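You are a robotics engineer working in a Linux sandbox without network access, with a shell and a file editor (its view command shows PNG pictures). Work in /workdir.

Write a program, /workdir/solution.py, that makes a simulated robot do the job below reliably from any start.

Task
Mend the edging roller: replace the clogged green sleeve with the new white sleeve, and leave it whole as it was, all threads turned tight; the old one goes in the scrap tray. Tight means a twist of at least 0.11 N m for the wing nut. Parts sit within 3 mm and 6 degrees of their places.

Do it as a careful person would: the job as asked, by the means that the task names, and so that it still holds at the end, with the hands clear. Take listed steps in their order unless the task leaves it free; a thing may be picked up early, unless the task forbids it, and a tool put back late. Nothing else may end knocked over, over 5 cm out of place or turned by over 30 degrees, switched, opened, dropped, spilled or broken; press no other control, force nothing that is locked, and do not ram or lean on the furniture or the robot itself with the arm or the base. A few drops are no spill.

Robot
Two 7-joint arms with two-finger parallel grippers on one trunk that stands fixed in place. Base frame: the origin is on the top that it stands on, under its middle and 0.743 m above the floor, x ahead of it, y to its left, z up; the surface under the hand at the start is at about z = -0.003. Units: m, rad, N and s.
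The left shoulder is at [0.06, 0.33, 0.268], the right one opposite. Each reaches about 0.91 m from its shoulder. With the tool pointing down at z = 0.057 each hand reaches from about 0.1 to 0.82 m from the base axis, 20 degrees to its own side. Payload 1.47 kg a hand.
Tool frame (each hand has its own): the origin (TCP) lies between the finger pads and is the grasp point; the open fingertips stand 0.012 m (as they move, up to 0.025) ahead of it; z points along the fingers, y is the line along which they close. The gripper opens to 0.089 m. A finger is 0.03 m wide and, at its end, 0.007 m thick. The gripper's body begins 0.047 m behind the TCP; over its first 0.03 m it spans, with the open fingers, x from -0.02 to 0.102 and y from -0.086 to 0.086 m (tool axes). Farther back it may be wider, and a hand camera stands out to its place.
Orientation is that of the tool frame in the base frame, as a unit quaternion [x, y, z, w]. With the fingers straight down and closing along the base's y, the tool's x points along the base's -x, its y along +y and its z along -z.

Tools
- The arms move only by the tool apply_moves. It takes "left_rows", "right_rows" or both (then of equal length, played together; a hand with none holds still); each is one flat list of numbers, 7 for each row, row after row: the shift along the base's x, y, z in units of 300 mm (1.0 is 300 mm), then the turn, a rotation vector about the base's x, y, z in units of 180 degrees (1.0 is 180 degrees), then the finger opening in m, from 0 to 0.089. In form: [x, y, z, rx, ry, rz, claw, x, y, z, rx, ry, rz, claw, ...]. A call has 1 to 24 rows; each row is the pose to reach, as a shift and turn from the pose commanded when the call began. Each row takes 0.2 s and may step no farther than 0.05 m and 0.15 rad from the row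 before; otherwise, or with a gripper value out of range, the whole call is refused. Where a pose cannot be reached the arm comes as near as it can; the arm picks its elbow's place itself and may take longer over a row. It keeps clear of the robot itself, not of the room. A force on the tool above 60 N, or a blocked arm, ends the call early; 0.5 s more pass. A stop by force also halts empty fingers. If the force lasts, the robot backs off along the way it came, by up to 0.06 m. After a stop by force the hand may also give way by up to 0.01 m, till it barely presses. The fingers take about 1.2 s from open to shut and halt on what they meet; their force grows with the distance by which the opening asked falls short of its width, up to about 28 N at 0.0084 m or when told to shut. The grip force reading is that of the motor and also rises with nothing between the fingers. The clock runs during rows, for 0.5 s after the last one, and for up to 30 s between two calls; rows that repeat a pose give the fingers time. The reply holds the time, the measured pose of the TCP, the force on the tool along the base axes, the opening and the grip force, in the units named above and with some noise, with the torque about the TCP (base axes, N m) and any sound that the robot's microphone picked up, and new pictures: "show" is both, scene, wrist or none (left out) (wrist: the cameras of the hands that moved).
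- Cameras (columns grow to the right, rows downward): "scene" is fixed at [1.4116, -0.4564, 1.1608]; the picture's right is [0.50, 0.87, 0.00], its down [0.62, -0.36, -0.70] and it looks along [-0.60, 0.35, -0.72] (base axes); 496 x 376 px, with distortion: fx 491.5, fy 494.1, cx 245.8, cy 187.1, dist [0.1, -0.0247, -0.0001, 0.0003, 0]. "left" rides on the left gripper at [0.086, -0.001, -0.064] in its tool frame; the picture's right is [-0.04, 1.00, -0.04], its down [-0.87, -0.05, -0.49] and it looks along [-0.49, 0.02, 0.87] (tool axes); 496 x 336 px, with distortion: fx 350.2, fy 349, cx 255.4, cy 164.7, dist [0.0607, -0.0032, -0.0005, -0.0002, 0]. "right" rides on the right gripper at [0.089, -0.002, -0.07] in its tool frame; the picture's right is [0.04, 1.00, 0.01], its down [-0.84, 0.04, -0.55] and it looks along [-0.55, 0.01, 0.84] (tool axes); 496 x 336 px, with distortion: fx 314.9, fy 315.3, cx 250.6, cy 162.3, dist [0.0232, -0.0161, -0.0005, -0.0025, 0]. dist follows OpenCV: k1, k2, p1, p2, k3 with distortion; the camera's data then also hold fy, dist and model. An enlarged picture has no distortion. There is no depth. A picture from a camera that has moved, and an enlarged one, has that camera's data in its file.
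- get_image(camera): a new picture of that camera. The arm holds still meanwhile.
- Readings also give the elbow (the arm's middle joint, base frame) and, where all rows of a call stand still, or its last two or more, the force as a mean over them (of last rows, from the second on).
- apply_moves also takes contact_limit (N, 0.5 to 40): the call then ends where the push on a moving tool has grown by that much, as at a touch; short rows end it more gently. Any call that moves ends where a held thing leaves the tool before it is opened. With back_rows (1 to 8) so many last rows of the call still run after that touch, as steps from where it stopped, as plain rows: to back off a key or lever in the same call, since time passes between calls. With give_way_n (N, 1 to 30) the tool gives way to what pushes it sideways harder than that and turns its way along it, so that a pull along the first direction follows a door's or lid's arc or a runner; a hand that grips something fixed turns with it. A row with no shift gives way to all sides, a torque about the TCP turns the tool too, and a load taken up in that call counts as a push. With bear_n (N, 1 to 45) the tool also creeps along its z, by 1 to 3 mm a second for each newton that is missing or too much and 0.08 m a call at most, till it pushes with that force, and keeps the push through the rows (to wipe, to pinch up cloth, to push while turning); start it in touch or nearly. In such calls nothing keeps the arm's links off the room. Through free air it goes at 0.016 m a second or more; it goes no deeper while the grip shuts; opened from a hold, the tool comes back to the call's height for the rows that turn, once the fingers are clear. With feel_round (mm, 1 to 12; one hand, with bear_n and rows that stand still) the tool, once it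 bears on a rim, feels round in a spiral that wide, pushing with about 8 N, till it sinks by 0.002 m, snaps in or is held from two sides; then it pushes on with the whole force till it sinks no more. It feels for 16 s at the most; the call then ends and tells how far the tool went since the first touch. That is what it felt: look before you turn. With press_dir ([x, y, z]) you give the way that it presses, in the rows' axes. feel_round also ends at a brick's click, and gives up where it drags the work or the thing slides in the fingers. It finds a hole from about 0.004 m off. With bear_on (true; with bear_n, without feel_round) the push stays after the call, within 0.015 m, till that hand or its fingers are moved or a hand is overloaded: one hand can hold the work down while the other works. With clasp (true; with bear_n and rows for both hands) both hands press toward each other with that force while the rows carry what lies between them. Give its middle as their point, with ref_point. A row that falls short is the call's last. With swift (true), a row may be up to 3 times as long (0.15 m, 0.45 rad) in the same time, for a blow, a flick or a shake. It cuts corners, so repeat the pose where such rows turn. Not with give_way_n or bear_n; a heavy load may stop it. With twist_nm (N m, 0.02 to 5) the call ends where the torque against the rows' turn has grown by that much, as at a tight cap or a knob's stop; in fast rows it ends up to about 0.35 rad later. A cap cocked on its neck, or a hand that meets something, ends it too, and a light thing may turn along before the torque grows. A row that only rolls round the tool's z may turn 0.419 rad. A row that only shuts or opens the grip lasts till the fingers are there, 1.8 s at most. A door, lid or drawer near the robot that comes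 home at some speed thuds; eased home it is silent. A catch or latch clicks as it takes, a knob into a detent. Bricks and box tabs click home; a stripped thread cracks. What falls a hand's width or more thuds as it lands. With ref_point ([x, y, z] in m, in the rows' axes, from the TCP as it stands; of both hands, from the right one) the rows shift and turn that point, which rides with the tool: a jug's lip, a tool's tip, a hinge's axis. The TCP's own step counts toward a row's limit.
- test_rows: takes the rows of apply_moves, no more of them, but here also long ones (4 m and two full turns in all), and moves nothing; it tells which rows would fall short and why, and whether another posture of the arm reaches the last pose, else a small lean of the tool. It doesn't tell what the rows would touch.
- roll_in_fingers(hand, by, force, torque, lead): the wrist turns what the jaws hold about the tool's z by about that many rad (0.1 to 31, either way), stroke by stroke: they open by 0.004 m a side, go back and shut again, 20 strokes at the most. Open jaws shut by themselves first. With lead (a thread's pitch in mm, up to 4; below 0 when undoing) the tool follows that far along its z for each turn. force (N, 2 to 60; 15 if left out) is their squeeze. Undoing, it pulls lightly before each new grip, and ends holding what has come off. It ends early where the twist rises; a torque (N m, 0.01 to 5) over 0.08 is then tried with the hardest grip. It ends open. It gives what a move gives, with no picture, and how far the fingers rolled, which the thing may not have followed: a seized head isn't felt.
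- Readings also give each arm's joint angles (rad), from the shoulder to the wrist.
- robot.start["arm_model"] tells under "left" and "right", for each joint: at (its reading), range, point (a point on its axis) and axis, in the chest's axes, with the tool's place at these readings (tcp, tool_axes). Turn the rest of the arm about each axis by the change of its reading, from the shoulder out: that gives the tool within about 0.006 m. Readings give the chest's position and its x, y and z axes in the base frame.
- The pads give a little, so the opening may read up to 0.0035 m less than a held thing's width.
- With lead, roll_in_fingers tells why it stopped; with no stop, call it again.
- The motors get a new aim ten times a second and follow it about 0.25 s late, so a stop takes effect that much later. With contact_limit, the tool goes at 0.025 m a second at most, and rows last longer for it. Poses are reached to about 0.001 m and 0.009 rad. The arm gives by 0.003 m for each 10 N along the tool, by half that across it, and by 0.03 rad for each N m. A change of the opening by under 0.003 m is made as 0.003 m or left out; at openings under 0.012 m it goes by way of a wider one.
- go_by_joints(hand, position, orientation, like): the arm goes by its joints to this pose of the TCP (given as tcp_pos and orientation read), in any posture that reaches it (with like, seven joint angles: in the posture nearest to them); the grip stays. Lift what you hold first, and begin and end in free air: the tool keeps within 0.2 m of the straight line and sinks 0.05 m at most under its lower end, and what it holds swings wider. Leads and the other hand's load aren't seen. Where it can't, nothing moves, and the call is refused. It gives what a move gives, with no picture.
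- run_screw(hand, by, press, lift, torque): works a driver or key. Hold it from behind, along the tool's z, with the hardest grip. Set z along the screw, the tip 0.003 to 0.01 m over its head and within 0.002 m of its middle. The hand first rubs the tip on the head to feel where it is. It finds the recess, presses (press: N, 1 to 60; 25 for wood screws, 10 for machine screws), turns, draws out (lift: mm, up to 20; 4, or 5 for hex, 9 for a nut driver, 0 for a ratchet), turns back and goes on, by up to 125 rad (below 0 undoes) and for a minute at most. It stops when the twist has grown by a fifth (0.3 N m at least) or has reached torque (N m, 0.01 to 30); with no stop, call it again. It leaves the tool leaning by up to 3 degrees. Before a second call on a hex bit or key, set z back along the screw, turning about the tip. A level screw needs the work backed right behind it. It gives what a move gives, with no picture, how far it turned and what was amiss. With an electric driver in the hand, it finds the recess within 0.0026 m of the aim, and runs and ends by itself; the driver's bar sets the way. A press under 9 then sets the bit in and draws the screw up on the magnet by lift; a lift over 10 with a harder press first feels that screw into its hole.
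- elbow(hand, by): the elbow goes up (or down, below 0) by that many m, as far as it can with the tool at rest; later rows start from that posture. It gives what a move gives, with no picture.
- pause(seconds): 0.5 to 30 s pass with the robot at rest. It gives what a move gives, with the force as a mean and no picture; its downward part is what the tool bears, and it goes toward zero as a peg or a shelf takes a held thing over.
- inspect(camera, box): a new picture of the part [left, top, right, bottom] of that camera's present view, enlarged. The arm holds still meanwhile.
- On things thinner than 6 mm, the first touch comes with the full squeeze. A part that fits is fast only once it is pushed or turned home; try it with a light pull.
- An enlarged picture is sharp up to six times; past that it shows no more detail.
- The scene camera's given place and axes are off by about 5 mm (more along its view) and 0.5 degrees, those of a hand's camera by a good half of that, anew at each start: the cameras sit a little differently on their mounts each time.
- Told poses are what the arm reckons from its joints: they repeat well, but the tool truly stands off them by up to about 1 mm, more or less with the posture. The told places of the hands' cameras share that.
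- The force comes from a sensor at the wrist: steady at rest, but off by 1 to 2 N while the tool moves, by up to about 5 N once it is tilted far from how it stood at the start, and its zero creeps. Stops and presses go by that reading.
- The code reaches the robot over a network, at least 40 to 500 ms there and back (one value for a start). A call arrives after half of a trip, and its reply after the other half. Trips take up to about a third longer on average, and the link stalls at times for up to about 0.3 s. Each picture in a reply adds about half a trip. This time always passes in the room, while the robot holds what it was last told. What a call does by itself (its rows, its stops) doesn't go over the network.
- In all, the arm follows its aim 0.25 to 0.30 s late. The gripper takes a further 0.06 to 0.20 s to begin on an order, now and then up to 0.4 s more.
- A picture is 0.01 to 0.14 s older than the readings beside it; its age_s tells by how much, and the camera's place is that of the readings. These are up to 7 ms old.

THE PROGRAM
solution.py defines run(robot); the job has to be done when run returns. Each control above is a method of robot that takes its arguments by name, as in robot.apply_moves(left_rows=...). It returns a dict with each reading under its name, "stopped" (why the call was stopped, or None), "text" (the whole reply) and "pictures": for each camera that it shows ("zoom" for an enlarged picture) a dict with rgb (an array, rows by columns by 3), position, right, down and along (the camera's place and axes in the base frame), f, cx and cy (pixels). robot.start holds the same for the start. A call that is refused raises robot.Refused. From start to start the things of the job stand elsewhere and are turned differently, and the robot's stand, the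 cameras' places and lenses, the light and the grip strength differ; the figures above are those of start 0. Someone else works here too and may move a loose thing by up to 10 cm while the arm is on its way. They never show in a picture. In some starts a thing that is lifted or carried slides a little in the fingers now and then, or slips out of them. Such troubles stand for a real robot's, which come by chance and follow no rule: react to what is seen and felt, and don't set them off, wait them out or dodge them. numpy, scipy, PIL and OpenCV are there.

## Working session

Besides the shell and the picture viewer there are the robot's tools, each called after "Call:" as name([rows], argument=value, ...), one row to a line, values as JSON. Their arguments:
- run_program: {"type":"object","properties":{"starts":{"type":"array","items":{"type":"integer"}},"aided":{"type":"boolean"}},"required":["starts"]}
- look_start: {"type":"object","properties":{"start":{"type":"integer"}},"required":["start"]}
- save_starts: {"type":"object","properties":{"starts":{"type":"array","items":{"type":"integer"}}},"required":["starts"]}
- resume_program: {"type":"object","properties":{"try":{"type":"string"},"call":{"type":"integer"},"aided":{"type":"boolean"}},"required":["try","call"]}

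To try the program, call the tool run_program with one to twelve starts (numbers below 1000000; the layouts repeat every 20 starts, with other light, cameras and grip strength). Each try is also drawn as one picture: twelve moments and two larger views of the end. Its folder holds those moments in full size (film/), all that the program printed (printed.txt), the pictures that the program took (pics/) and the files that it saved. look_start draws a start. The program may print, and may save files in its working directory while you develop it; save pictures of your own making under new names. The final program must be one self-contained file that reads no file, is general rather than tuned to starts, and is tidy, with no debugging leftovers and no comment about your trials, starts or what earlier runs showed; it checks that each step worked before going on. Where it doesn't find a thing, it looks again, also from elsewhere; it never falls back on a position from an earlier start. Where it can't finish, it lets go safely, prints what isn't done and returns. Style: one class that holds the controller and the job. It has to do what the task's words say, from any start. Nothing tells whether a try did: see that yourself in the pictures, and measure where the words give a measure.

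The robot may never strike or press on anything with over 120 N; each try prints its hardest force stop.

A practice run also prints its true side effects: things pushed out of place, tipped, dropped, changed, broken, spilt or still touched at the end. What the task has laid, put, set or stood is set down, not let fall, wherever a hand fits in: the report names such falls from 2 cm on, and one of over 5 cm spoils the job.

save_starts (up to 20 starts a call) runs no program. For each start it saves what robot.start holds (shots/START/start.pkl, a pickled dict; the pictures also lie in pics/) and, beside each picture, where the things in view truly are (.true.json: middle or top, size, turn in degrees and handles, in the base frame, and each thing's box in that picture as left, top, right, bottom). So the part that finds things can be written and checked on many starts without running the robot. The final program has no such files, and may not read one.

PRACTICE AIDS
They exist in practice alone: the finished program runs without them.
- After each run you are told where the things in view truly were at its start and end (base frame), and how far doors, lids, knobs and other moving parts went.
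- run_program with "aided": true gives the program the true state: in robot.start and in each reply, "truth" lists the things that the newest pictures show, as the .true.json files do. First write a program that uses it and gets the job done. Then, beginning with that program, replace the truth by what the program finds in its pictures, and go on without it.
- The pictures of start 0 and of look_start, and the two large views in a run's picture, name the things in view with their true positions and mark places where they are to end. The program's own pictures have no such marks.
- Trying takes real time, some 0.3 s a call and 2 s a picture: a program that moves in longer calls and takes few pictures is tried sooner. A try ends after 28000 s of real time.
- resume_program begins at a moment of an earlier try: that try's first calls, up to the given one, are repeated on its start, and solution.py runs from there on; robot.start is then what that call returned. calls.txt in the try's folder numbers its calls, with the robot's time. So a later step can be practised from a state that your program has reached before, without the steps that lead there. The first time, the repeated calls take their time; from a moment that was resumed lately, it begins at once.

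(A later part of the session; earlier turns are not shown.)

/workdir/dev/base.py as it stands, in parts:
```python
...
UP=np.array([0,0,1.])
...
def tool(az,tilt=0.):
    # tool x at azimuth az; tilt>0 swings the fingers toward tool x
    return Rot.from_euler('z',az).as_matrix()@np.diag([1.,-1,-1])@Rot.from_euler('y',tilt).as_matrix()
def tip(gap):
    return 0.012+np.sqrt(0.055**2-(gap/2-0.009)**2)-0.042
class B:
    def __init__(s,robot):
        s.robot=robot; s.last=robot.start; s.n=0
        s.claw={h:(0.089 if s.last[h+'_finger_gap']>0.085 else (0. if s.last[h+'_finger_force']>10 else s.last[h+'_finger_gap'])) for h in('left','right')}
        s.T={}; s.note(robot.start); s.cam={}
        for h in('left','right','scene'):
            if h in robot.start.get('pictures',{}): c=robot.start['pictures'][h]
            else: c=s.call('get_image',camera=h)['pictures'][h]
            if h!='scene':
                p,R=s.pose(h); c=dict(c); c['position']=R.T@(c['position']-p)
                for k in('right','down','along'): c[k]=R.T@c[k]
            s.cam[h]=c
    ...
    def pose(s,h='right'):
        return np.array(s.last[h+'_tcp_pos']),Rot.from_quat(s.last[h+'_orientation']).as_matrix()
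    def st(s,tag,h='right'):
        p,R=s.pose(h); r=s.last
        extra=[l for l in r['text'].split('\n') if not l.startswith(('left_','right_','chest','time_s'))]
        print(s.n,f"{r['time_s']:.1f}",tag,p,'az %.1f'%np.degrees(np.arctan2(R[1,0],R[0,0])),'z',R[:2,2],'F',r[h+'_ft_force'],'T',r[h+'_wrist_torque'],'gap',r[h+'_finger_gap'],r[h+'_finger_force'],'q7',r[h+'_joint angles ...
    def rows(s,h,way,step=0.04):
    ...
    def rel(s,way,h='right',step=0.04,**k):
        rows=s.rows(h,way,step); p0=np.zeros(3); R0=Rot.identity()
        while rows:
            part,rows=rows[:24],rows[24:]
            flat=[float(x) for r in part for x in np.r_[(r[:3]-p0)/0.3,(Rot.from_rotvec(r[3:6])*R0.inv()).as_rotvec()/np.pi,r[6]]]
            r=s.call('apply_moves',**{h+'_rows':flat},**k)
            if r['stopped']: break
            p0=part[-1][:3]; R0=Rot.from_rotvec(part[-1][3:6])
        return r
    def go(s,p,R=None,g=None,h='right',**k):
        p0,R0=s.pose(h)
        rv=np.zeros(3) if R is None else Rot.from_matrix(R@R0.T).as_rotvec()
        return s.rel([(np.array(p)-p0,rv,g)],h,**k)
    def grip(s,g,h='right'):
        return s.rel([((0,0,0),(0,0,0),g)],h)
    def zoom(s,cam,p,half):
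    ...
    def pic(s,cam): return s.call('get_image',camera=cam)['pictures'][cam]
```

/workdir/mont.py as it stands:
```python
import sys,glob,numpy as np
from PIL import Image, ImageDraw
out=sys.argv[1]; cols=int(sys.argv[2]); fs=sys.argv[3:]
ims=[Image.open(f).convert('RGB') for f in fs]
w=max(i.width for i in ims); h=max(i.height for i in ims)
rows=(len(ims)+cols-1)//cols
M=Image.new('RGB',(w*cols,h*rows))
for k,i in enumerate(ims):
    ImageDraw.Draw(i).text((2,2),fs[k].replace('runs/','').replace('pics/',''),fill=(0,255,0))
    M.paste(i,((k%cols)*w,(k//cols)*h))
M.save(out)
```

```bash
cd /workdir; cat runs/003_start1/printed.txt; python3 mont.py tmp/m.png 4 $(ls runs/003_start1/pics/*.png | tail -n +4)
```

```text
1 3.6 left [0.3549 0.2854 0.356 ] az -59.8 z [ 0.0042 -0.0047] F [0.1, -0.2, 0.0] T [0.01, 0.02, 0.01] gap 0.0888 0.1 q7 -0.799  ["left joints allow a turn about the tool's z of: [3.665, -5.411]"]
2 5.1 turn [ 0.3626 -0.1482  0.3963] az 89.7 z [-0.     -0.0028] F [0.2, 0.0, 0.2] T [0.0, 0.03, 0.0] gap 0.0888 0.0 q7 -0.956  ["right joints allow a turn about the tool's z of: [5.411, -2.269]"]
3 7.9 hover [ 0.5265 -0.012   0.2379] az 90.4 z [-0.0014  0.0014] F [0.0, 0.1, 0.0] T [-0.02, -0.01, 0.0] gap 0.0888 0.1 q7 -1.018  ["right joints allow a turn about the tool's z of: [4.538, -2.094]"]
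4 9.5 hover [ 0.5272 -0.0113  0.2356] az 89.8 z [0.     0.0028] F [0.2, 0.0, -0.1] T [0.0, 0.02, 0.0] gap 0.0888 0.1 q7 -1.009  ["right joints allow a turn about the tool's z of: [4.538, -2.094]"]
7 11.2 turn [ 0.5273 -0.0118  0.2363] az -0.5 z [ 0.002 -0.   ] F [-0.2, -0.5, 0.2] T [0.05, -0.02, -0.02] gap 0.0888 0.2 q7 0.522  ["right joints allow a turn about the tool's z of: [2.967, -3.665]"]
9 13.0 turn [ 0.5269 -0.0117  0.2364] az -90.2 z [ 0.0028 -0.    ] F [0.0, 0.1, 0.0] T [-0.03, 0.0, 0.0] gap 0.0888 0.0 q7 2.03  ["right joints allow a turn about the tool's z of: [1.396, -5.236]"]
11 14.6 hover [ 0.5275 -0.0121  0.2371] az -4.7 z [ 0.0038 -0.0062] F [-0.1, 0.0, -0.1] T [-0.01, -0.01, 0.01] gap 0.008 1.3 q7 0.592  ["right joints allow a turn about the tool's z of: [2.967, -3.84]"]
12 15.4 shut [ 0.5273 -0.0116  0.2369] az -4.9 z [ 0.0037 -0.0062] F [0.1, -0.1, -0.2] T [0.01, 0.02, 0.0] gap 0.0 22.0 q7 0.595  ["right joints allow a turn about the tool's z of: [2.967, -3.84]"]
14 19.2 touch [ 0.5278 -0.0116  0.2117] az -4.9 z [ 0.0017 -0.0081] F [-0.2, -0.4, 0.7] T [0.02, 0.0, 0.0] gap 0.0 22.2 q7 0.59 stopped in row 16 (right hand): the force on the tool changed by as much as was asked; the commanded pose now lies on the row's line, as far along as the tool got ["right joints allow a turn about the tool's z of: [2.967, -3.84]", "stopped in row 16 (right hand): the force on the tool changed by as much as was asked; the commanded pose now lies on the row's line, as far along as the tool got"]
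top 0.187
15 20.3 pause [ 0.5278 -0.0116  0.2117] az -4.9 z [ 0.0037 -0.0062] F [-0.1, -0.3, 0.4] T [0.03, -0.02, 0.0] gap 0.0 22.1 q7 0.59  
16 21.1 still [ 0.5278 -0.0116  0.2117] az -4.9 z [ 0.0037 -0.0062] F [0.1, -0.3, 0.3] T [0.03, 0.0, 0.0] gap 0.0 22.0 q7 0.59  ["right joints allow a turn about the tool's z of: [2.967, -3.84]"]
17 22.0 up [ 0.5278 -0.0116  0.2117] az -4.9 z [ 0.0037 -0.0062] F [0.0, -0.2, 0.3] T [0.02, 0.0, 0.0] gap 0.0 22.5 q7 0.59  ["right joints allow a turn about the tool's z of: [2.967, -3.84]"]
18 22.8 up [ 0.5273 -0.0121  0.2127] az -4.9 z [ 0.0037 -0.0062] F [0.1, -0.2, 0.1] T [0.03, 0.01, 0.0] gap 0.0 22.3 q7 0.592  ["right joints allow a turn about the tool's z of: [2.967, -3.84]"]
19 23.6 up [ 0.5274 -0.0121  0.2127] az -4.9 z [ 0.0037 -0.0062] F [0.0, -0.2, 0.1] T [0.03, -0.01, -0.01] gap 0.0 21.9 q7 0.592  ["right joints allow a turn about the tool's z of: [2.967, -3.84]"]
20 24.5 up [ 0.5276 -0.0119  0.2136] az -4.9 z [ 0.0037 -0.0062] F [0.0, -0.2, 0.1] T [0.02, 0.0, -0.01] gap 0.0 21.8 q7 0.592  ["right joints allow a turn about the tool's z of: [2.967, -3.84]"]
21 25.8 hover [ 0.5272 -0.0119  0.2221] az -4.9 z [-0.004   0.0002] F [0.1, 0.0, -0.1] T [0.01, 0.01, -0.01] gap 0.02 0.1 q7 0.588  ["right joints allow a turn about the tool's z of: [2.967, -3.84]"]
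22 26.7 down [ 0.5261 -0.0122  0.2044] az -4.9 z [-0.004   0.0002] F [-0.1, 0.1, 0.2] T [-0.02, -0.03, 0.0] gap 0.02 0.1 q7 0.585  ["right joints allow a turn about the tool's z of: [2.967, -3.84]"]
23 28.9 shut [ 0.5266 -0.0124  0.204 ] az -5.0 z [0.0022 0.0039] F [0.6, 0.3, 0.0] T [0.0, 0.01, -0.01] gap 0.0032 25.0 q7 0.585  ["right joints allow a turn about the tool's z of: [2.967, -3.84]"]
26 30.6 undo [ 0.5266 -0.0122  0.2043] az 85.1 z [-0.0041  0.0044] F [0.1, 0.0, -0.1] T [0.03, 0.01, -0.02] gap 0.0032 25.4 q7 -0.925  ["right joints allow a turn about the tool's z of: [4.538, -2.269]"]
27 32.0 undo [ 0.5264 -0.0123  0.2046] az 175.0 z [-0.0041 -0.0018] F [0.4, -0.3, -0.2] T [-0.01, 0.03, -0.02] gap 0.0032 25.1 q7 -2.449  ["right joints allow a turn about the tool's z of: [6.109, -0.698]"]
28 34.5 open [ 0.5267 -0.0119  0.204 ] az 175.0 z [-0.002   0.0001] F [0.1, -0.1, 0.1] T [0.0, 0.01, 0.0] gap 0.0552 0.0 q7 -2.447  ["right joints allow a turn about the tool's z of: [6.109, -0.698]"]
{'name': 'wing nut', 'centre': [0.526, -0.013, 0.178], 'size': [0.037, 0.014, 0.02], 'yaw': 175.0, 'tilt': 0, 'foot_top_z': [0.168, 0.188]}
30 36.8 back [ 0.5269 -0.0129  0.2054] az -5.3 z [0.0002 0.004 ] F [0.0, -0.3, 0.3] T [0.05, 0.01, 0.0] gap 0.0552 0.0 q7 0.599  ["right joints allow a turn about the tool's z of: [2.967, -3.84]"]
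31 38.7 shut [ 0.5265 -0.0123  0.205 ] az -5.2 z [0.0002 0.004 ] F [-0.3, -0.6, 0.1] T [-0.01, -0.03, -0.01] gap 0.0032 25.1 q7 0.597  ["right joints allow a turn about the tool's z of: [2.967, -3.84]"]
32 40.1 undo [ 0.5265 -0.0121  0.2053] az 85.1 z [-0.0042  0.0016] F [0.0, 0.2, -0.1] T [-0.01, 0.02, -0.01] gap 0.0032 25.3 q7 -0.93  ["right joints allow a turn about the tool's z of: [4.538, -2.269]"]
33 41.5 undo [ 0.5263 -0.0123  0.2055] az 175.2 z [-0.002   0.0001] F [0.4, -0.5, 0.1] T [0.01, 0.03, -0.03] gap 0.0032 25.3 q7 -2.447  ["right joints allow a turn about the tool's z of: [6.109, -0.698]"]
34 42.9 open [ 0.5262 -0.0121  0.2055] az 175.0 z [-0.002   0.0001] F [0.2, -0.2, 0.0] T [0.03, 0.03, 0.0] gap 0.0547 0.1 q7 -2.442  ["right joints allow a turn about the tool's z of: [6.109, -0.698]"]
{'name': 'wing nut', 'centre': [0.526, -0.013, 0.178], 'size': [0.037, 0.014, 0.02], 'yaw': -5.0, 'tilt': 0, 'foot_top_z': [0.168, 0.188]}
36 45.3 back [ 0.5264 -0.0125  0.2061] az -5.2 z [0.0002 0.004 ] F [0.1, 0.0, -0.1] T [0.0, 0.0, -0.01] gap 0.0547 0.0 q7 0.59  ["right joints allow a turn about the tool's z of: [2.967, -3.84]"]
37 47.1 shut [ 0.5264 -0.0124  0.2062] az -5.0 z [0.0002 0.004 ] F [0.1, 0.2, 0.0] T [0.0, -0.01, 0.0] gap 0.0032 25.1 q7 0.59  ["right joints allow a turn about the tool's z of: [2.967, -3.84]"]
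38 48.6 undo [ 0.5264 -0.0123  0.2064] az 85.1 z [-0.0014  0.0015] F [-0.2, 0.0, -0.1] T [0.03, 0.0, -0.03] gap 0.0032 24.7 q7 -0.923  ["right joints allow a turn about the tool's z of: [4.538, -2.269]"]
39 50.0 undo [ 0.5262 -0.0124  0.2068] az 174.8 z [-0.002   0.0001] F [0.0, -0.3, 0.2] T [0.01, 0.0, -0.01] gap 0.0032 25.4 q7 -2.443  ["right joints allow a turn about the tool's z of: [6.109, -0.698]"]
40 51.6 open [ 0.5262 -0.0123  0.2067] az 174.8 z [-0.002   0.0001] F [0.0, -0.2, 0.2] T [0.03, 0.0, 0.0] gap 0.0545 0.1 q7 -2.445  ["right joints allow a turn about the tool's z of: [6.109, -0.698]"]
{'name': 'wing nut', 'centre': [0.526, -0.013, 0.179], 'size': [0.037, 0.014, 0.02], 'yaw': 175.0, 'tilt': 0, 'foot_top_z': [0.169, 0.189]}
42 54.0 back [ 0.5263 -0.0127  0.207 ] az -5.2 z [-0.0017  0.0061] F [0.1, -0.2, -0.1] T [0.03, 0.0, -0.01] gap 0.0545 0.1 q7 0.6  ["right joints allow a turn about the tool's z of: [2.967, -3.84]"]
43 55.6 shut [ 0.5264 -0.0121  0.2075] az -5.0 z [0.0001 0.002 ] F [-1.5, -0.6, 0.9] T [0.02, 0.05, -0.01] gap 0.0032 25.4 q7 0.602  ["right joints allow a turn about the tool's z of: [2.967, -3.84]"]
90.87556743621826
```

View /workdir/tmp/m.png

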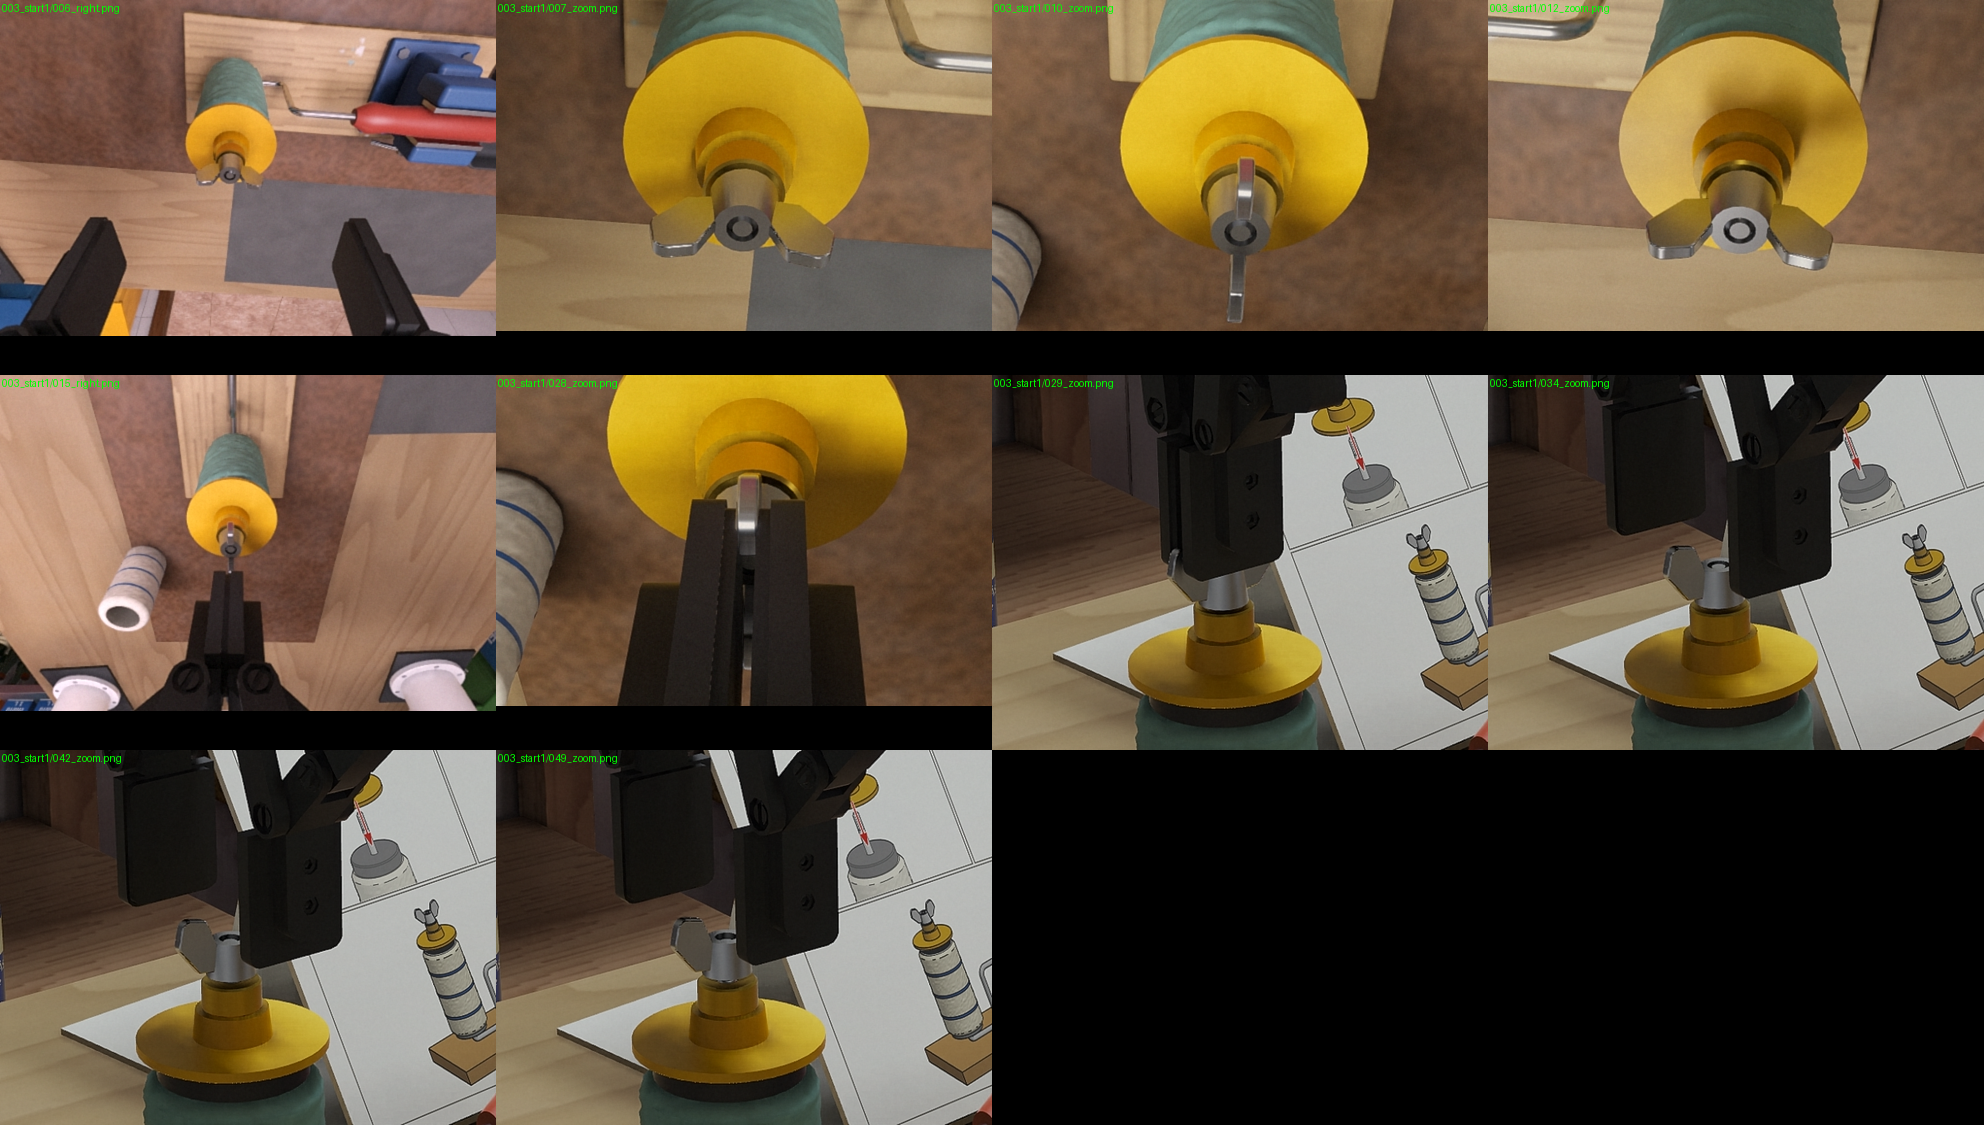

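```bash
cd /workdir; python3 - <<'EOF'
s=open('dev/base.py').read()
s=s.replace("s.T={}; s.note","s.aim={h:s.pose(h) for h in('left','right')}\n        s.T={}; s.note")
s=s.replace("""            if r['stopped']: break
""","""            ap,aR=s.aim[h]
            if r['stopped']:
                mp,mR=s.pose(h); d=part[-1][:3]-p0; rv=(Rot.from_rotvec(part[0][3:6])*R0.inv()).as_rotvec()
                if np.linalg.norm(d)>0: d=d/np.linalg.norm(d); ap=ap+d*((mp-ap)@d)
                if np.linalg.norm(rv)>0: aR=mR
                s.aim[h]=(ap,aR); break
            s.aim[h]=(ap+part[-1][:3]-p0,(Rot.from_rotvec(part[-1][3:6])*R0.inv()).as_matrix()@aR)
""")
s=s.replace("""        p0,R0=s.pose(h)
        rv=""","""        p0,R0=s.aim[h]
        rv=""")
s=s.replace("""return s.rel([(np.array(p)-p0,rv,g)],h,**k)""","""d=np.array(p)-p0
        if k.pop('fine',False): return s.rel([(d+UP*0.003,rv,g),(d,rv,g)],h,**k)
        return s.rel([(d,rv,g)],h,**k)
    def az(s,h='right'):
        R=s.aim[h][1]; a=np.arctan2(R[1,0],R[0,0]); c=0.6 if h=='right' else -0.6
        return (a-c+np.pi)%(2*np.pi)+c-np.pi
    def turn(s,az,h='right',g=None):
        if abs(az-s.az(h))>1e-3: return s.rel([((0,0,0),(0,0,az-s.az(h)),g)],h)""")
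s=s.replace("print(s.n,","log(s.n,").replace("tag,p,'az","tag,p,'err',np.round((p-s.aim[h][0])*1000,1),'az")
s=s.replace("('left_','right_','chest','time_s')","('left_','right_','chest','time_s','left j','right j','stopped')").replace("r['stopped'] or '',","(r['stopped'] or '')[:90],")
s=s.replace("class B:","""def log(*a):
    with open('log.txt','a') as f: print(*a,file=f)
class B:""")
open('dev/base.py','w').write(s)
EOF
cat > dev/e2.py <<'EOF'
def observer(b,target,az,dist,pitch):
    c=b.cam['left']; a=c['along']; own=np.arctan2(-a[0],a[2])
    R=tool(az,-(np.pi/2-pitch-own))
    cam=target-R@a*dist
    return cam-R@c['position'],R
def run(robot):
    b=B(robot); T=b.T; t0=time.time()
    nut=T['wing nut']; A=np.array(nut['centre']); top=nut['foot_top_z'][1]; A[2]=0
    A+=[-.0005,-.0003,0]
    az=np.radians(120)
    b.rel([((0,0.10,0.03),(0,0,np.radians(-20)),None)],'left'); b.st('left','left')
    p,R=observer(b,A+UP*top,np.radians(135),0.30,np.radians(12))
    log(p); b.go(p,R,h='left'); b.st('obs','left'); log(b.last['left_joint angles'],b.last['left_elbow'])
    b.pic('left'); b.pic('scene')
    yaw=np.radians(nut['yaw']); yaw=(yaw+np.pi*0.7)%np.pi-np.pi*0.7
    b.turn(yaw,g=0.03)
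    b.go(A+UP*(top+0.05),tool(yaw),fine=True); b.st('hover')
    z=top+0.0245-0.007
    b.go(A+UP*z,tool(yaw),0.02,fine=True); b.st('down')
    for k in range(30):
        b.rel([((0,0,0),(0,0,0),0.),((0,0,0.0006),(0,0,np.pi-1e-5),0.),((0,0,0.0022),(0,0,np.pi-1e-5),0.)]); b.st('undo%d'%k)
        if abs(b.last['right_ft_force'][2])<1.2:
            b.rel([((0,0,0.002),(0,0,0),None)]); b.st('pull')
            if abs(b.last['right_ft_force'][2])<1.2: break
            b.rel([((0,0,-0.002),(0,0,0),None)])
        b.rel([((0,0,-0.0016),(0,0,0),0.),((0,0,-0.0016),(0,0,0),0.05),((0,0,-0.0016),(0,0,-np.pi+1e-5),None)])
        if k%4==3: b.zoom('left',A+UP*top,0.04); log(T['wing nut'])
    b.rel([((0,0,0.012),(0,0,0),None)]); b.st('lift')
    b.zoom('left',A+UP*top,0.04); b.zoom('right',A+UP*top,0.04); log(T['wing nut']); b.pic('left')
    log(time.time()-t0)
EOF
cat dev/base.py dev/e2.py > solution.py
```

```text
(no output)
```

Call:
run_program(starts=[1], aided=true)

```text
start 1: the program ran to its end; ended at 87 s after 35 calls; force stops 0; side effects: roller nut is still touched; picture: runs/004_start1/film.png
truly, at the start (base frame, m): new white sleeve middle [0.388, 0.12, 0.05], turned 138.0 degrees; grey inner hub middle [0.527, -0.012, 0.043], turned -5.0 degrees; black end plug middle [0.527, -0.012, 0.134], turned -5.0 degrees; yellow edge guard middle [0.527, -0.012, 0.152], turned -5.0 degrees; brass spacer middle [0.527, -0.012, 0.162], turned -5.0 degrees; wing nut middle [0.527, -0.012, 0.177], turned -5.0 degrees; clogged green sleeve middle [0.527, -0.012, 0.088], turned -5.0 degrees; roller scrap top [0.856, -0.042, 0.005], turned -5.0 degrees; repair board middle [0.558, -0.015, -0.002], turned -5.0 degrees
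truly, at the end (base frame, m): new white sleeve middle [0.388, 0.12, 0.05], turned 138.0 degrees; grey inner hub middle [0.526, -0.013, 0.043], turned -5.0 degrees; black end plug middle [0.526, -0.013, 0.134], turned -5.0 degrees; yellow edge guard middle [0.526, -0.013, 0.152], turned -5.0 degrees; brass spacer middle [0.526, -0.013, 0.162], turned -5.0 degrees; wing nut middle [0.526, -0.013, 0.198], turned 175.0 degrees; clogged green sleeve middle [0.526, -0.013, 0.088], turned -5.0 degrees; roller scrap top [0.856, -0.042, 0.005], turned -5.0 degrees; repair board middle [0.558, -0.015, -0.002], turned -5.0 degrees; clamped roller frame middle [0.625, -0.021, 0.09], turned -5.0 degrees; scrap tray middle [0.856, -0.042, 0.017], turned -5.0 degrees
```

```bash
cd /workdir; ls runs/004_start1; cat runs/004_start1/log.txt; python3 mont.py tmp/m.png 4 $(ls runs/004_start1/pics/*.png | tail -n +4)
```

```text
calls.txt
film
film.png
log.txt
pics
printed.txt
solution.py
1 2.0 left [0.3557 0.2648 0.3556] err [ 0.6 -0.3 -0.5] az 160.1 z [-0.0023 -0.0016] F [0.2, -0.2, 0.1] T [0.02, 0.02, -0.01] gap 0.0888 0.1 q7 -2.922  
[0.3934 0.1101 0.2624]
2 4.8 obs [0.3936 0.1107 0.2627] err [0.2 0.6 0.3] az 135.2 z [ 0.4787 -0.4777] F [-0.5, -0.5, 0.9] T [0.12, 0.03, 0.09] gap 0.0888 0.1 q7 -2.796  
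[1.183, -0.859, -0.761, 2.805, -0.873, 0.393, -2.796] [0.0189, 0.5258, 0.4881]
6 9.9 hover [ 0.5268 -0.0119  0.2363] err [ 0.3  0.4 -0.7] az -4.8 z [-0.004   0.0002] F [0.3, -0.4, 0.1] T [0.05, 0.04, 0.01] gap 0.0304 0.0 q7 0.702  
7 11.0 down [ 0.526  -0.0124  0.2039] err [-0.5 -0.1 -0.6] az -4.8 z [-0.004   0.0002] F [0.0, -0.1, 0.1] T [0.01, 0.0, -0.01] gap 0.0205 0.1 q7 0.703  
8 14.2 undo0 [ 0.5269 -0.0121  0.205 ] err [ 0.4  0.2 -1.7] az 175.0 z [0. 0.] F [1.7, 0.9, -4.1] T [0.02, -0.04, -0.01] gap 0.0032 25.3 q7 -2.321  
10 21.1 undo1 [ 0.5267 -0.0121  0.2055] err [ 0.2  0.2 -1.8] az 175.0 z [-0.0039  0.0022] F [1.6, 1.2, -4.3] T [0.05, -0.01, -0.04] gap 0.0032 25.1 q7 -2.337  
12 27.9 undo2 [ 0.5264 -0.0121  0.2064] err [-0.1  0.2 -1.5] az 174.8 z [-0.002   0.0001] F [0.5, 0.0, -2.0] T [0.03, 0.0, 0.0] gap 0.0032 25.5 q7 -2.323  
14 35.1 undo3 [ 0.5264 -0.0122  0.2064] err [-0.1  0.1 -2.1] az 174.8 z [-0.0018  0.0041] F [0.9, 0.7, -4.1] T [0.02, -0.04, 0.0] gap 0.0032 25.1 q7 -2.334  
{'name': 'wing nut', 'centre': [0.527, -0.012, 0.179], 'size': [0.037, 0.014, 0.02], 'yaw': -5.0, 'tilt': 0, 'foot_top_z': [0.169, 0.189]}
17 42.1 undo4 [ 0.5264 -0.0123  0.2069] err [-0.1  0.  -2.2] az 175.0 z [0. 0.] F [0.8, 0.7, -4.2] T [-0.02, -0.02, -0.01] gap 0.0032 25.2 q7 -2.327  
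19 48.9 undo5 [ 0.526  -0.0123  0.208 ] err [-0.5  0.  -1.7] az 174.8 z [-0.006   0.0003] F [-2.5, -0.5, -2.8] T [0.0, -0.01, 0.01] gap 0.0032 25.9 q7 -2.335  
21 56.0 undo6 [ 0.5266 -0.0123  0.2087] err [ 0.1  0.  -1.6] az 175.0 z [-0.0001 -0.002 ] F [0.6, 0.1, -1.7] T [0.04, -0.03, 0.0] gap 0.0032 25.8 q7 -2.33  
23 63.2 undo7 [ 0.5261 -0.0122  0.2093] err [-0.4  0.1 -1.6] az 175.0 z [-0.004   0.0002] F [0.3, -0.3, -1.8] T [0.02, -0.02, -0.01] gap 0.0032 25.5 q7 -2.342  
{'name': 'wing nut', 'centre': [0.527, -0.013, 0.181], 'size': [0.037, 0.014, 0.02], 'yaw': -5.0, 'tilt': 0, 'foot_top_z': [0.171, 0.191]}
26 70.4 undo8 [ 0.5259 -0.012   0.2098] err [-0.6  0.3 -1.7] az 174.8 z [-0.002   0.0001] F [1.2, 0.4, -3.7] T [0.03, -0.01, -0.01] gap 0.0032 25.8 q7 -2.33  
28 77.5 undo9 [ 0.5259 -0.012   0.2105] err [-0.6  0.3 -1.6] az 175.2 z [-0.0019  0.0021] F [-1.6, 1.7, -2.1] T [0.01, 0.01, -0.03] gap 0.0032 25.2 q7 -2.346  
30 84.6 undo10 [ 0.5264 -0.0121  0.2123] err [-0.1  0.2 -0.4] az 175.1 z [-0.0017  0.0061] F [0.3, -0.1, -0.1] T [0.01, 0.03, 0.0] gap 0.0032 25.3 q7 -2.339  
31 85.4 pull [ 0.5262 -0.0121  0.2142] err [-0.3  0.2 -0.5] az 175.1 z [0.0003 0.006 ] F [0.3, 0.0, -0.1] T [-0.01, 0.04, 0.0] gap 0.0032 25.0 q7 -2.337  
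32 86.2 lift [ 0.5267 -0.0121  0.2268] err [0.2 0.2 0.1] az 175.0 z [-0.0018  0.0041] F [-0.2, -0.2, 0.0] T [0.01, -0.05, -0.01] gap 0.0032 25.1 q7 -2.34  
{'name': 'wing nut', 'centre': [0.526, -0.013, 0.198], 'size': [0.037, 0.014, 0.02], 'yaw': 175.0, 'tilt': 0, 'foot_top_z': [0.188, 0.208]}
169.89427375793457
```

View /workdir/tmp/m.png

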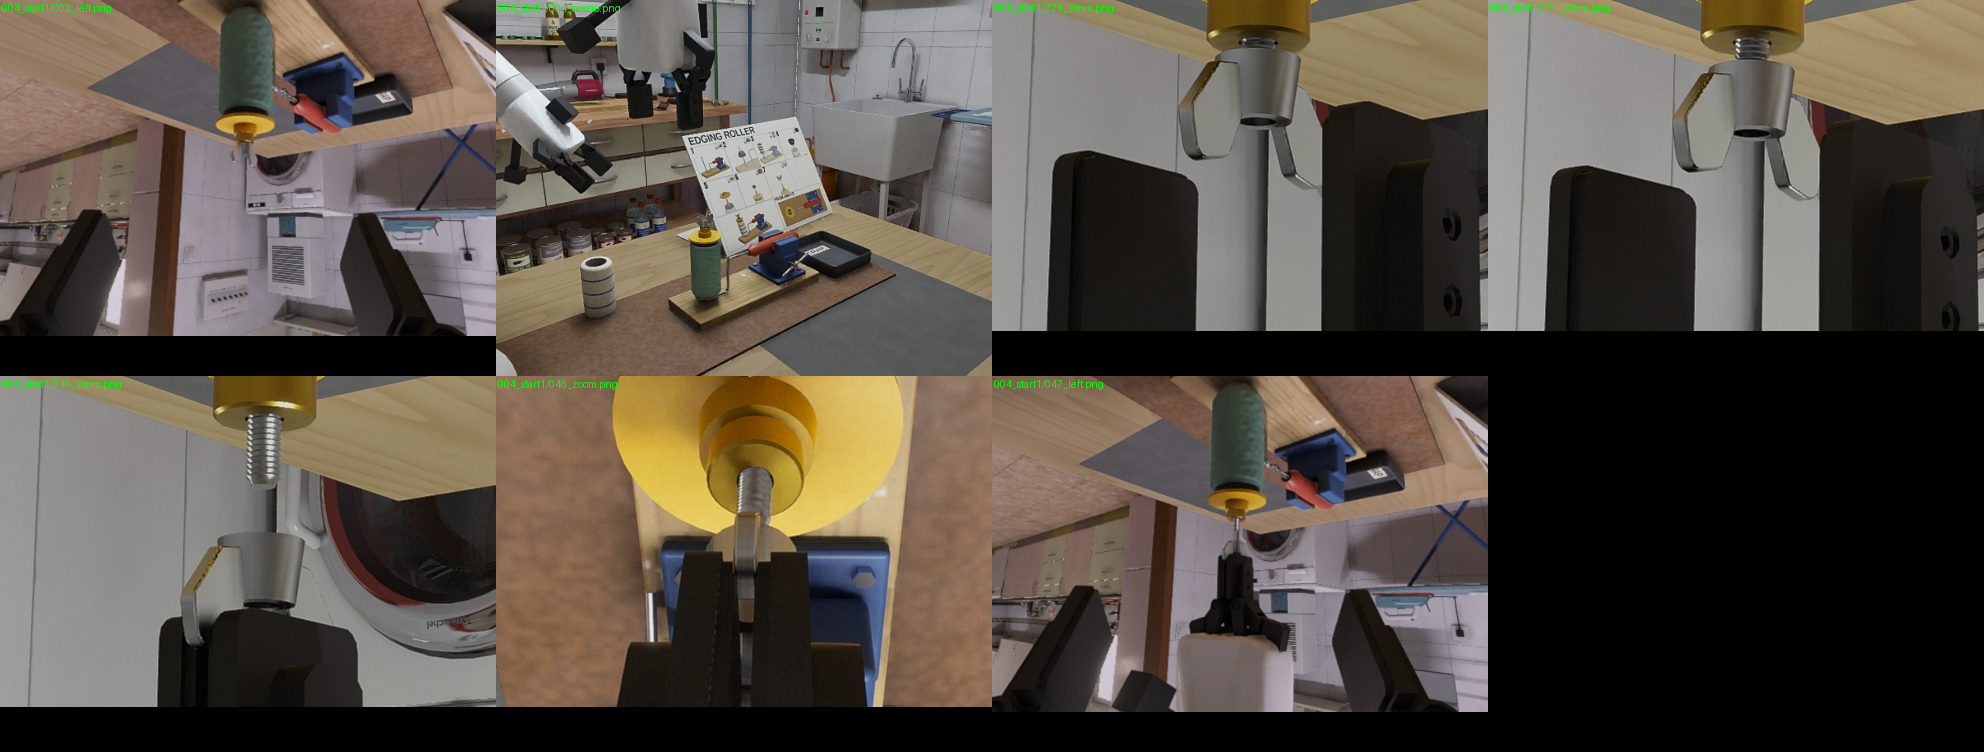

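```bash
cd /workdir
cat > dev/e3.py <<'EOF'
def run(robot):
    b=B(robot); T=b.T; t0=time.time(); b.pic('scene')
    A=np.array([0.5265,-0.0123,0]); s=0.985; zb=0.001
    yaw=np.radians(-5); U=np.array([np.cos(yaw),np.sin(yaw),0]); V=np.cross(UP,U)
    tipz=zb+0.180*s
    b.rel([((0,0,0.01),(0,0,0),None)])
    az=np.radians(-135)
    b.turn(0); b.turn(az)
    R=tool(az)
    spots={'wing nut':(-0.02,-0.105),'brass spacer':(-0.09,-0.105),'yellow edge guard':(-0.17,-0.10),'black end plug':(-0.14,-0.02)}
    def park(name,below,gap,half):
        P=A+U*spots[name][0]+V*spots[name][1]; z=b.aim['right'][0][2]
        b.go(P+UP*z,R); b.go(P+UP*(zb+below+0.008),R)
        b.rel([((0,0,-0.014),(0,0,0),None)],step=0.002,contact_limit=2.5); b.st('set '+name); log('expected',zb+below)
        b.rel([((0,0,0.0005),(0,0,0),None),((0,0,0.0005),(0,0,0),min(gap+0.03,0.089)),((0,0,0.03),(0,0,0),None)])
        b.zoom('right',P+UP*(zb+0.01),half); log(T[name],P)
    park('wing nut',0.0245+0.0135,0.02,0.04)
    for name,dia,tips,foot in[('brass spacer',0.018,0.1608,0.159),('yellow edge guard',0.023,0.152,0.147),('black end plug',0.046,0.1398,0.124)]:
        gap=dia*s; z=zb+tips*s+tip(gap)
        p=b.aim['right'][0]; b.go([p[0],p[1],tipz+0.045],R,gap+0.02)
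        b.go(A+UP*(tipz+0.045),R); b.zoom('right',A+UP*(zb+tips*s),0.055)
        b.go(A+UP*z,R); b.st('at '+name)
        b.grip(0.); b.st('grip')
        up=tipz-(zb+foot*s)+0.008
        b.rel([((0,0,up),(0,0,0),None)],step=0.005,contact_limit=15); b.st('lift')
        b.zoom('right',A+UP*(tipz+0.012),0.055); b.zoom('left',A+UP*(tipz),0.05); log(T[name])
        park(name,z-(zb+foot*s),gap,0.055)
    p=b.aim['right'][0]; b.go([p[0],p[1],tipz+0.045],R,0.089); b.pic('right')
    b.go(A+UP*(tipz+0.045),R); b.zoom('right',A+UP*(zb+0.14*s),0.055); b.pic('left')
    log(time.time()-t0)
EOF
cat dev/base.py dev/e3.py > solution.py
```

```text
(no output)
```

Call:
resume_program(try="004_start1", call=32, aided=true)

```text
start 1: the program ran to its end; ended at 156 s after 56 calls; force stops 1, the hardest at 117 N; side effects: roller frame was pushed out of place; picture: runs/005_start1/film.png
truly, at the start (base frame, m): new white sleeve middle [0.388, 0.12, 0.05], turned 138.0 degrees; grey inner hub middle [0.527, -0.012, 0.043], turned -5.0 degrees; black end plug middle [0.527, -0.012, 0.134], turned -5.0 degrees; yellow edge guard middle [0.527, -0.012, 0.152], turned -5.0 degrees; brass spacer middle [0.527, -0.012, 0.162], turned -5.0 degrees; wing nut middle [0.527, -0.012, 0.177], turned -5.0 degrees; clogged green sleeve middle [0.527, -0.012, 0.088], turned -5.0 degrees; roller scrap top [0.856, -0.042, 0.005], turned -5.0 degrees; repair board middle [0.558, -0.015, -0.002], turned -5.0 degrees
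truly, at the end (base frame, m): new white sleeve middle [0.392, 0.122, 0.05], turned 138.0 degrees; grey inner hub middle [0.416, -0.011, 0.044], turned 24.0 degrees; black end plug middle [0.396, -0.018, 0.153], turned -34.0 degrees; yellow edge guard middle [0.353, -0.095, 0.007], turned -5.0 degrees; brass spacer middle [0.432, -0.108, 0.005], turned -5.0 degrees; wing nut middle [0.501, -0.114, 0.011], turned -135.0 degrees; clogged green sleeve middle [0.413, -0.011, 0.088], turned -23.0 degrees; roller scrap top [0.86, -0.041, 0.005], turned -5.0 degrees; clamped roller frame middle [0.514, -0.014, 0.09], turned -2.0 degrees; repair board middle [0.562, -0.014, -0.002], turned -5.0 degrees; scrap tray middle [0.86, -0.041, 0.017], turned -5.0 degrees
```

```bash
cd /workdir; d=$(ls -d runs/005*); cat $d/log.txt; python3 mont.py tmp/m.png 4 $(ls $d/pics/*.png | tail -n 16)
```

```text
10 96.6 set wing nut [ 0.4975 -0.1154  0.0395] err [ 0.1 -0.2  0. ] az -134.7 z [ 0.0052 -0.0022] F [-0.2, -0.2, 0.9] T [0.0, 0.0, 0.0] gap 0.0032 25.4 q7 2.721 stopped in row 6 (right hand): the force on the tool changed by as much as was asked; the  
expected 0.039
{'name': 'wing nut', 'centre': [0.497, -0.116, 0.011], 'size': [0.037, 0.014, 0.02], 'yaw': -135.0, 'tilt': 0, 'foot_top_z': [0.001, 0.021]} [ 0.4974 -0.1152  0.    ]
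16 104.1 at brass spacer [ 0.5267 -0.0124  0.1845] err [ 0.2 -0.1  0.1] az -134.6 z [ 0.0052 -0.0021] F [0.2, 0.1, 0.2] T [-0.02, 0.02, -0.01] gap 0.038 0.2 q7 2.908  
17 106.3 grip [ 0.5267 -0.0124  0.1856] err [ 0.2 -0.1  1.2] az -134.6 z [ 0.0052 -0.0021] F [-0.2, -0.1, 2.2] T [-0.03, 0.02, -0.01] gap 0.0177 27.9 q7 2.909  
18 108.2 lift [ 0.5265 -0.0121  0.2133] err [0.  0.2 0.2] az -134.6 z [ 0.0052 -0.0021] F [0.2, -0.1, -0.1] T [0.02, 0.02, -0.01] gap 0.0177 27.4 q7 2.913  
{'name': 'brass spacer', 'centre': [0.527, -0.012, 0.189], 'size': [0.018, 0.017, 0.009], 'yaw': -5.0, 'tilt': 0, 'foot_top_z': [0.185, 0.194]}
23 114.1 set brass spacer [ 0.4286 -0.1087  0.0291] err [0.9 0.4 0. ] az -134.7 z [ 0.0052 -0.0022] F [0.3, 0.0, 0.8] T [0.01, 0.03, 0.0] gap 0.0177 28.3 q7 2.843 stopped in row 6 (right hand): the force on the tool changed by as much as was asked; the  
expected 0.02777283431793226
{'name': 'brass spacer', 'centre': [0.429, -0.109, 0.005], 'size': [0.018, 0.017, 0.009], 'yaw': -5.0, 'tilt': 0, 'foot_top_z': [0.001, 0.01]} [ 0.4277 -0.1091  0.    ]
29 122.0 at yellow edge guard [ 0.5264 -0.0126  0.1755] err [-0.1 -0.3 -0.2] az -134.7 z [ 0.0045 -0.0003] F [0.2, 0.0, 0.3] T [-0.01, 0.03, -0.01] gap 0.0423 0.0 q7 2.922  
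30 124.2 grip [ 0.5266 -0.0122  0.1756] err [ 0.1  0.1 -0.1] az -134.7 z [ 0.0034 -0.0029] F [-2.5, -1.6, 2.8] T [-0.07, 0.05, -0.01] gap 0.0223 28.4 q7 2.922  
31 126.7 lift [ 0.5268 -0.0121  0.2158] err [ 0.3  0.2 -0.4] az -134.7 z [ 0.0052 -0.0022] F [0.1, 0.2, 0.0] T [-0.04, -0.01, -0.02] gap 0.0223 28.0 q7 2.925  
{'name': 'yellow edge guard', 'centre': [0.527, -0.012, 0.192], 'size': [0.057, 0.057, 0.012], 'yaw': -5.0, 'tilt': 0, 'foot_top_z': [0.186, 0.198]}
36 132.0 set yellow edge guard [ 0.3489 -0.0967  0.0307] err [0.5 0.4 0. ] az -134.7 z [ 0.0052 -0.0022] F [0.1, 0.1, 0.7] T [0.01, -0.01, -0.01] gap 0.0223 28.0 q7 3.037 stopped in row 6 (right hand): the force on the tool changed by as much as was asked; the  
expected 0.03087573014756037
{'name': 'yellow edge guard', 'centre': [0.349, -0.097, 0.007], 'size': [0.057, 0.057, 0.012], 'yaw': -5.0, 'tilt': 0, 'foot_top_z': [0.001, 0.013]} [ 0.3484 -0.0971  0.    ]
42 139.2 at black end plug [ 0.5258 -0.0105  0.1629] err [-0.7  1.8  0.9] az -134.6 z [ 0.0045 -0.0003] F [-0.5, 0.1, 0.6] T [0.01, -0.08, 0.0] gap 0.0655 0.1 q7 2.934  
43 142.0 grip [ 0.5268 -0.012   0.1628] err [0.3 0.3 0.8] az -134.7 z [0.0018 0.0008] F [-0.6, 0.4, 2.3] T [0.03, 0.06, -0.01] gap 0.0453 27.4 q7 2.93  
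44 145.2 lift [ 0.5265 -0.012   0.2255] err [0.  0.3 0.4] az -134.7 z [ 0.0026 -0.0011] F [0.1, 0.0, -0.5] T [0.0, 0.0, -0.01] gap 0.0453 27.5 q7 2.936  
{'name': 'black end plug', 'centre': [0.526, -0.013, 0.197], 'size': [0.045, 0.043, 0.023], 'yaw': -5.0, 'tilt': 0, 'foot_top_z': [0.186, 0.208]}
49 150.8 set black end plug [ 0.3958 -0.0163  0.1607] err [10.5  3.7  0. ] az -134.6 z [0.0641 0.0073] F [-1.0, 0.2, 0.7] T [-0.02, 0.0, -0.01] gap 0.0439 26.8 q7 2.426 stopped in row 2 (right hand): the force on the tool changed by as much as was asked; the  ['stops so far: 1, the hardest at 117 N']
expected 0.039840959561154354
{'name': 'black end plug', 'centre': [0.396, -0.018, 0.153], 'size': [0.045, 0.043, 0.023], 'yaw': -34.0, 'tilt': 61, 'foot_top_z': [0.123, 0.183]} [ 0.3853 -0.02    0.    ]
102.40269041061401
```

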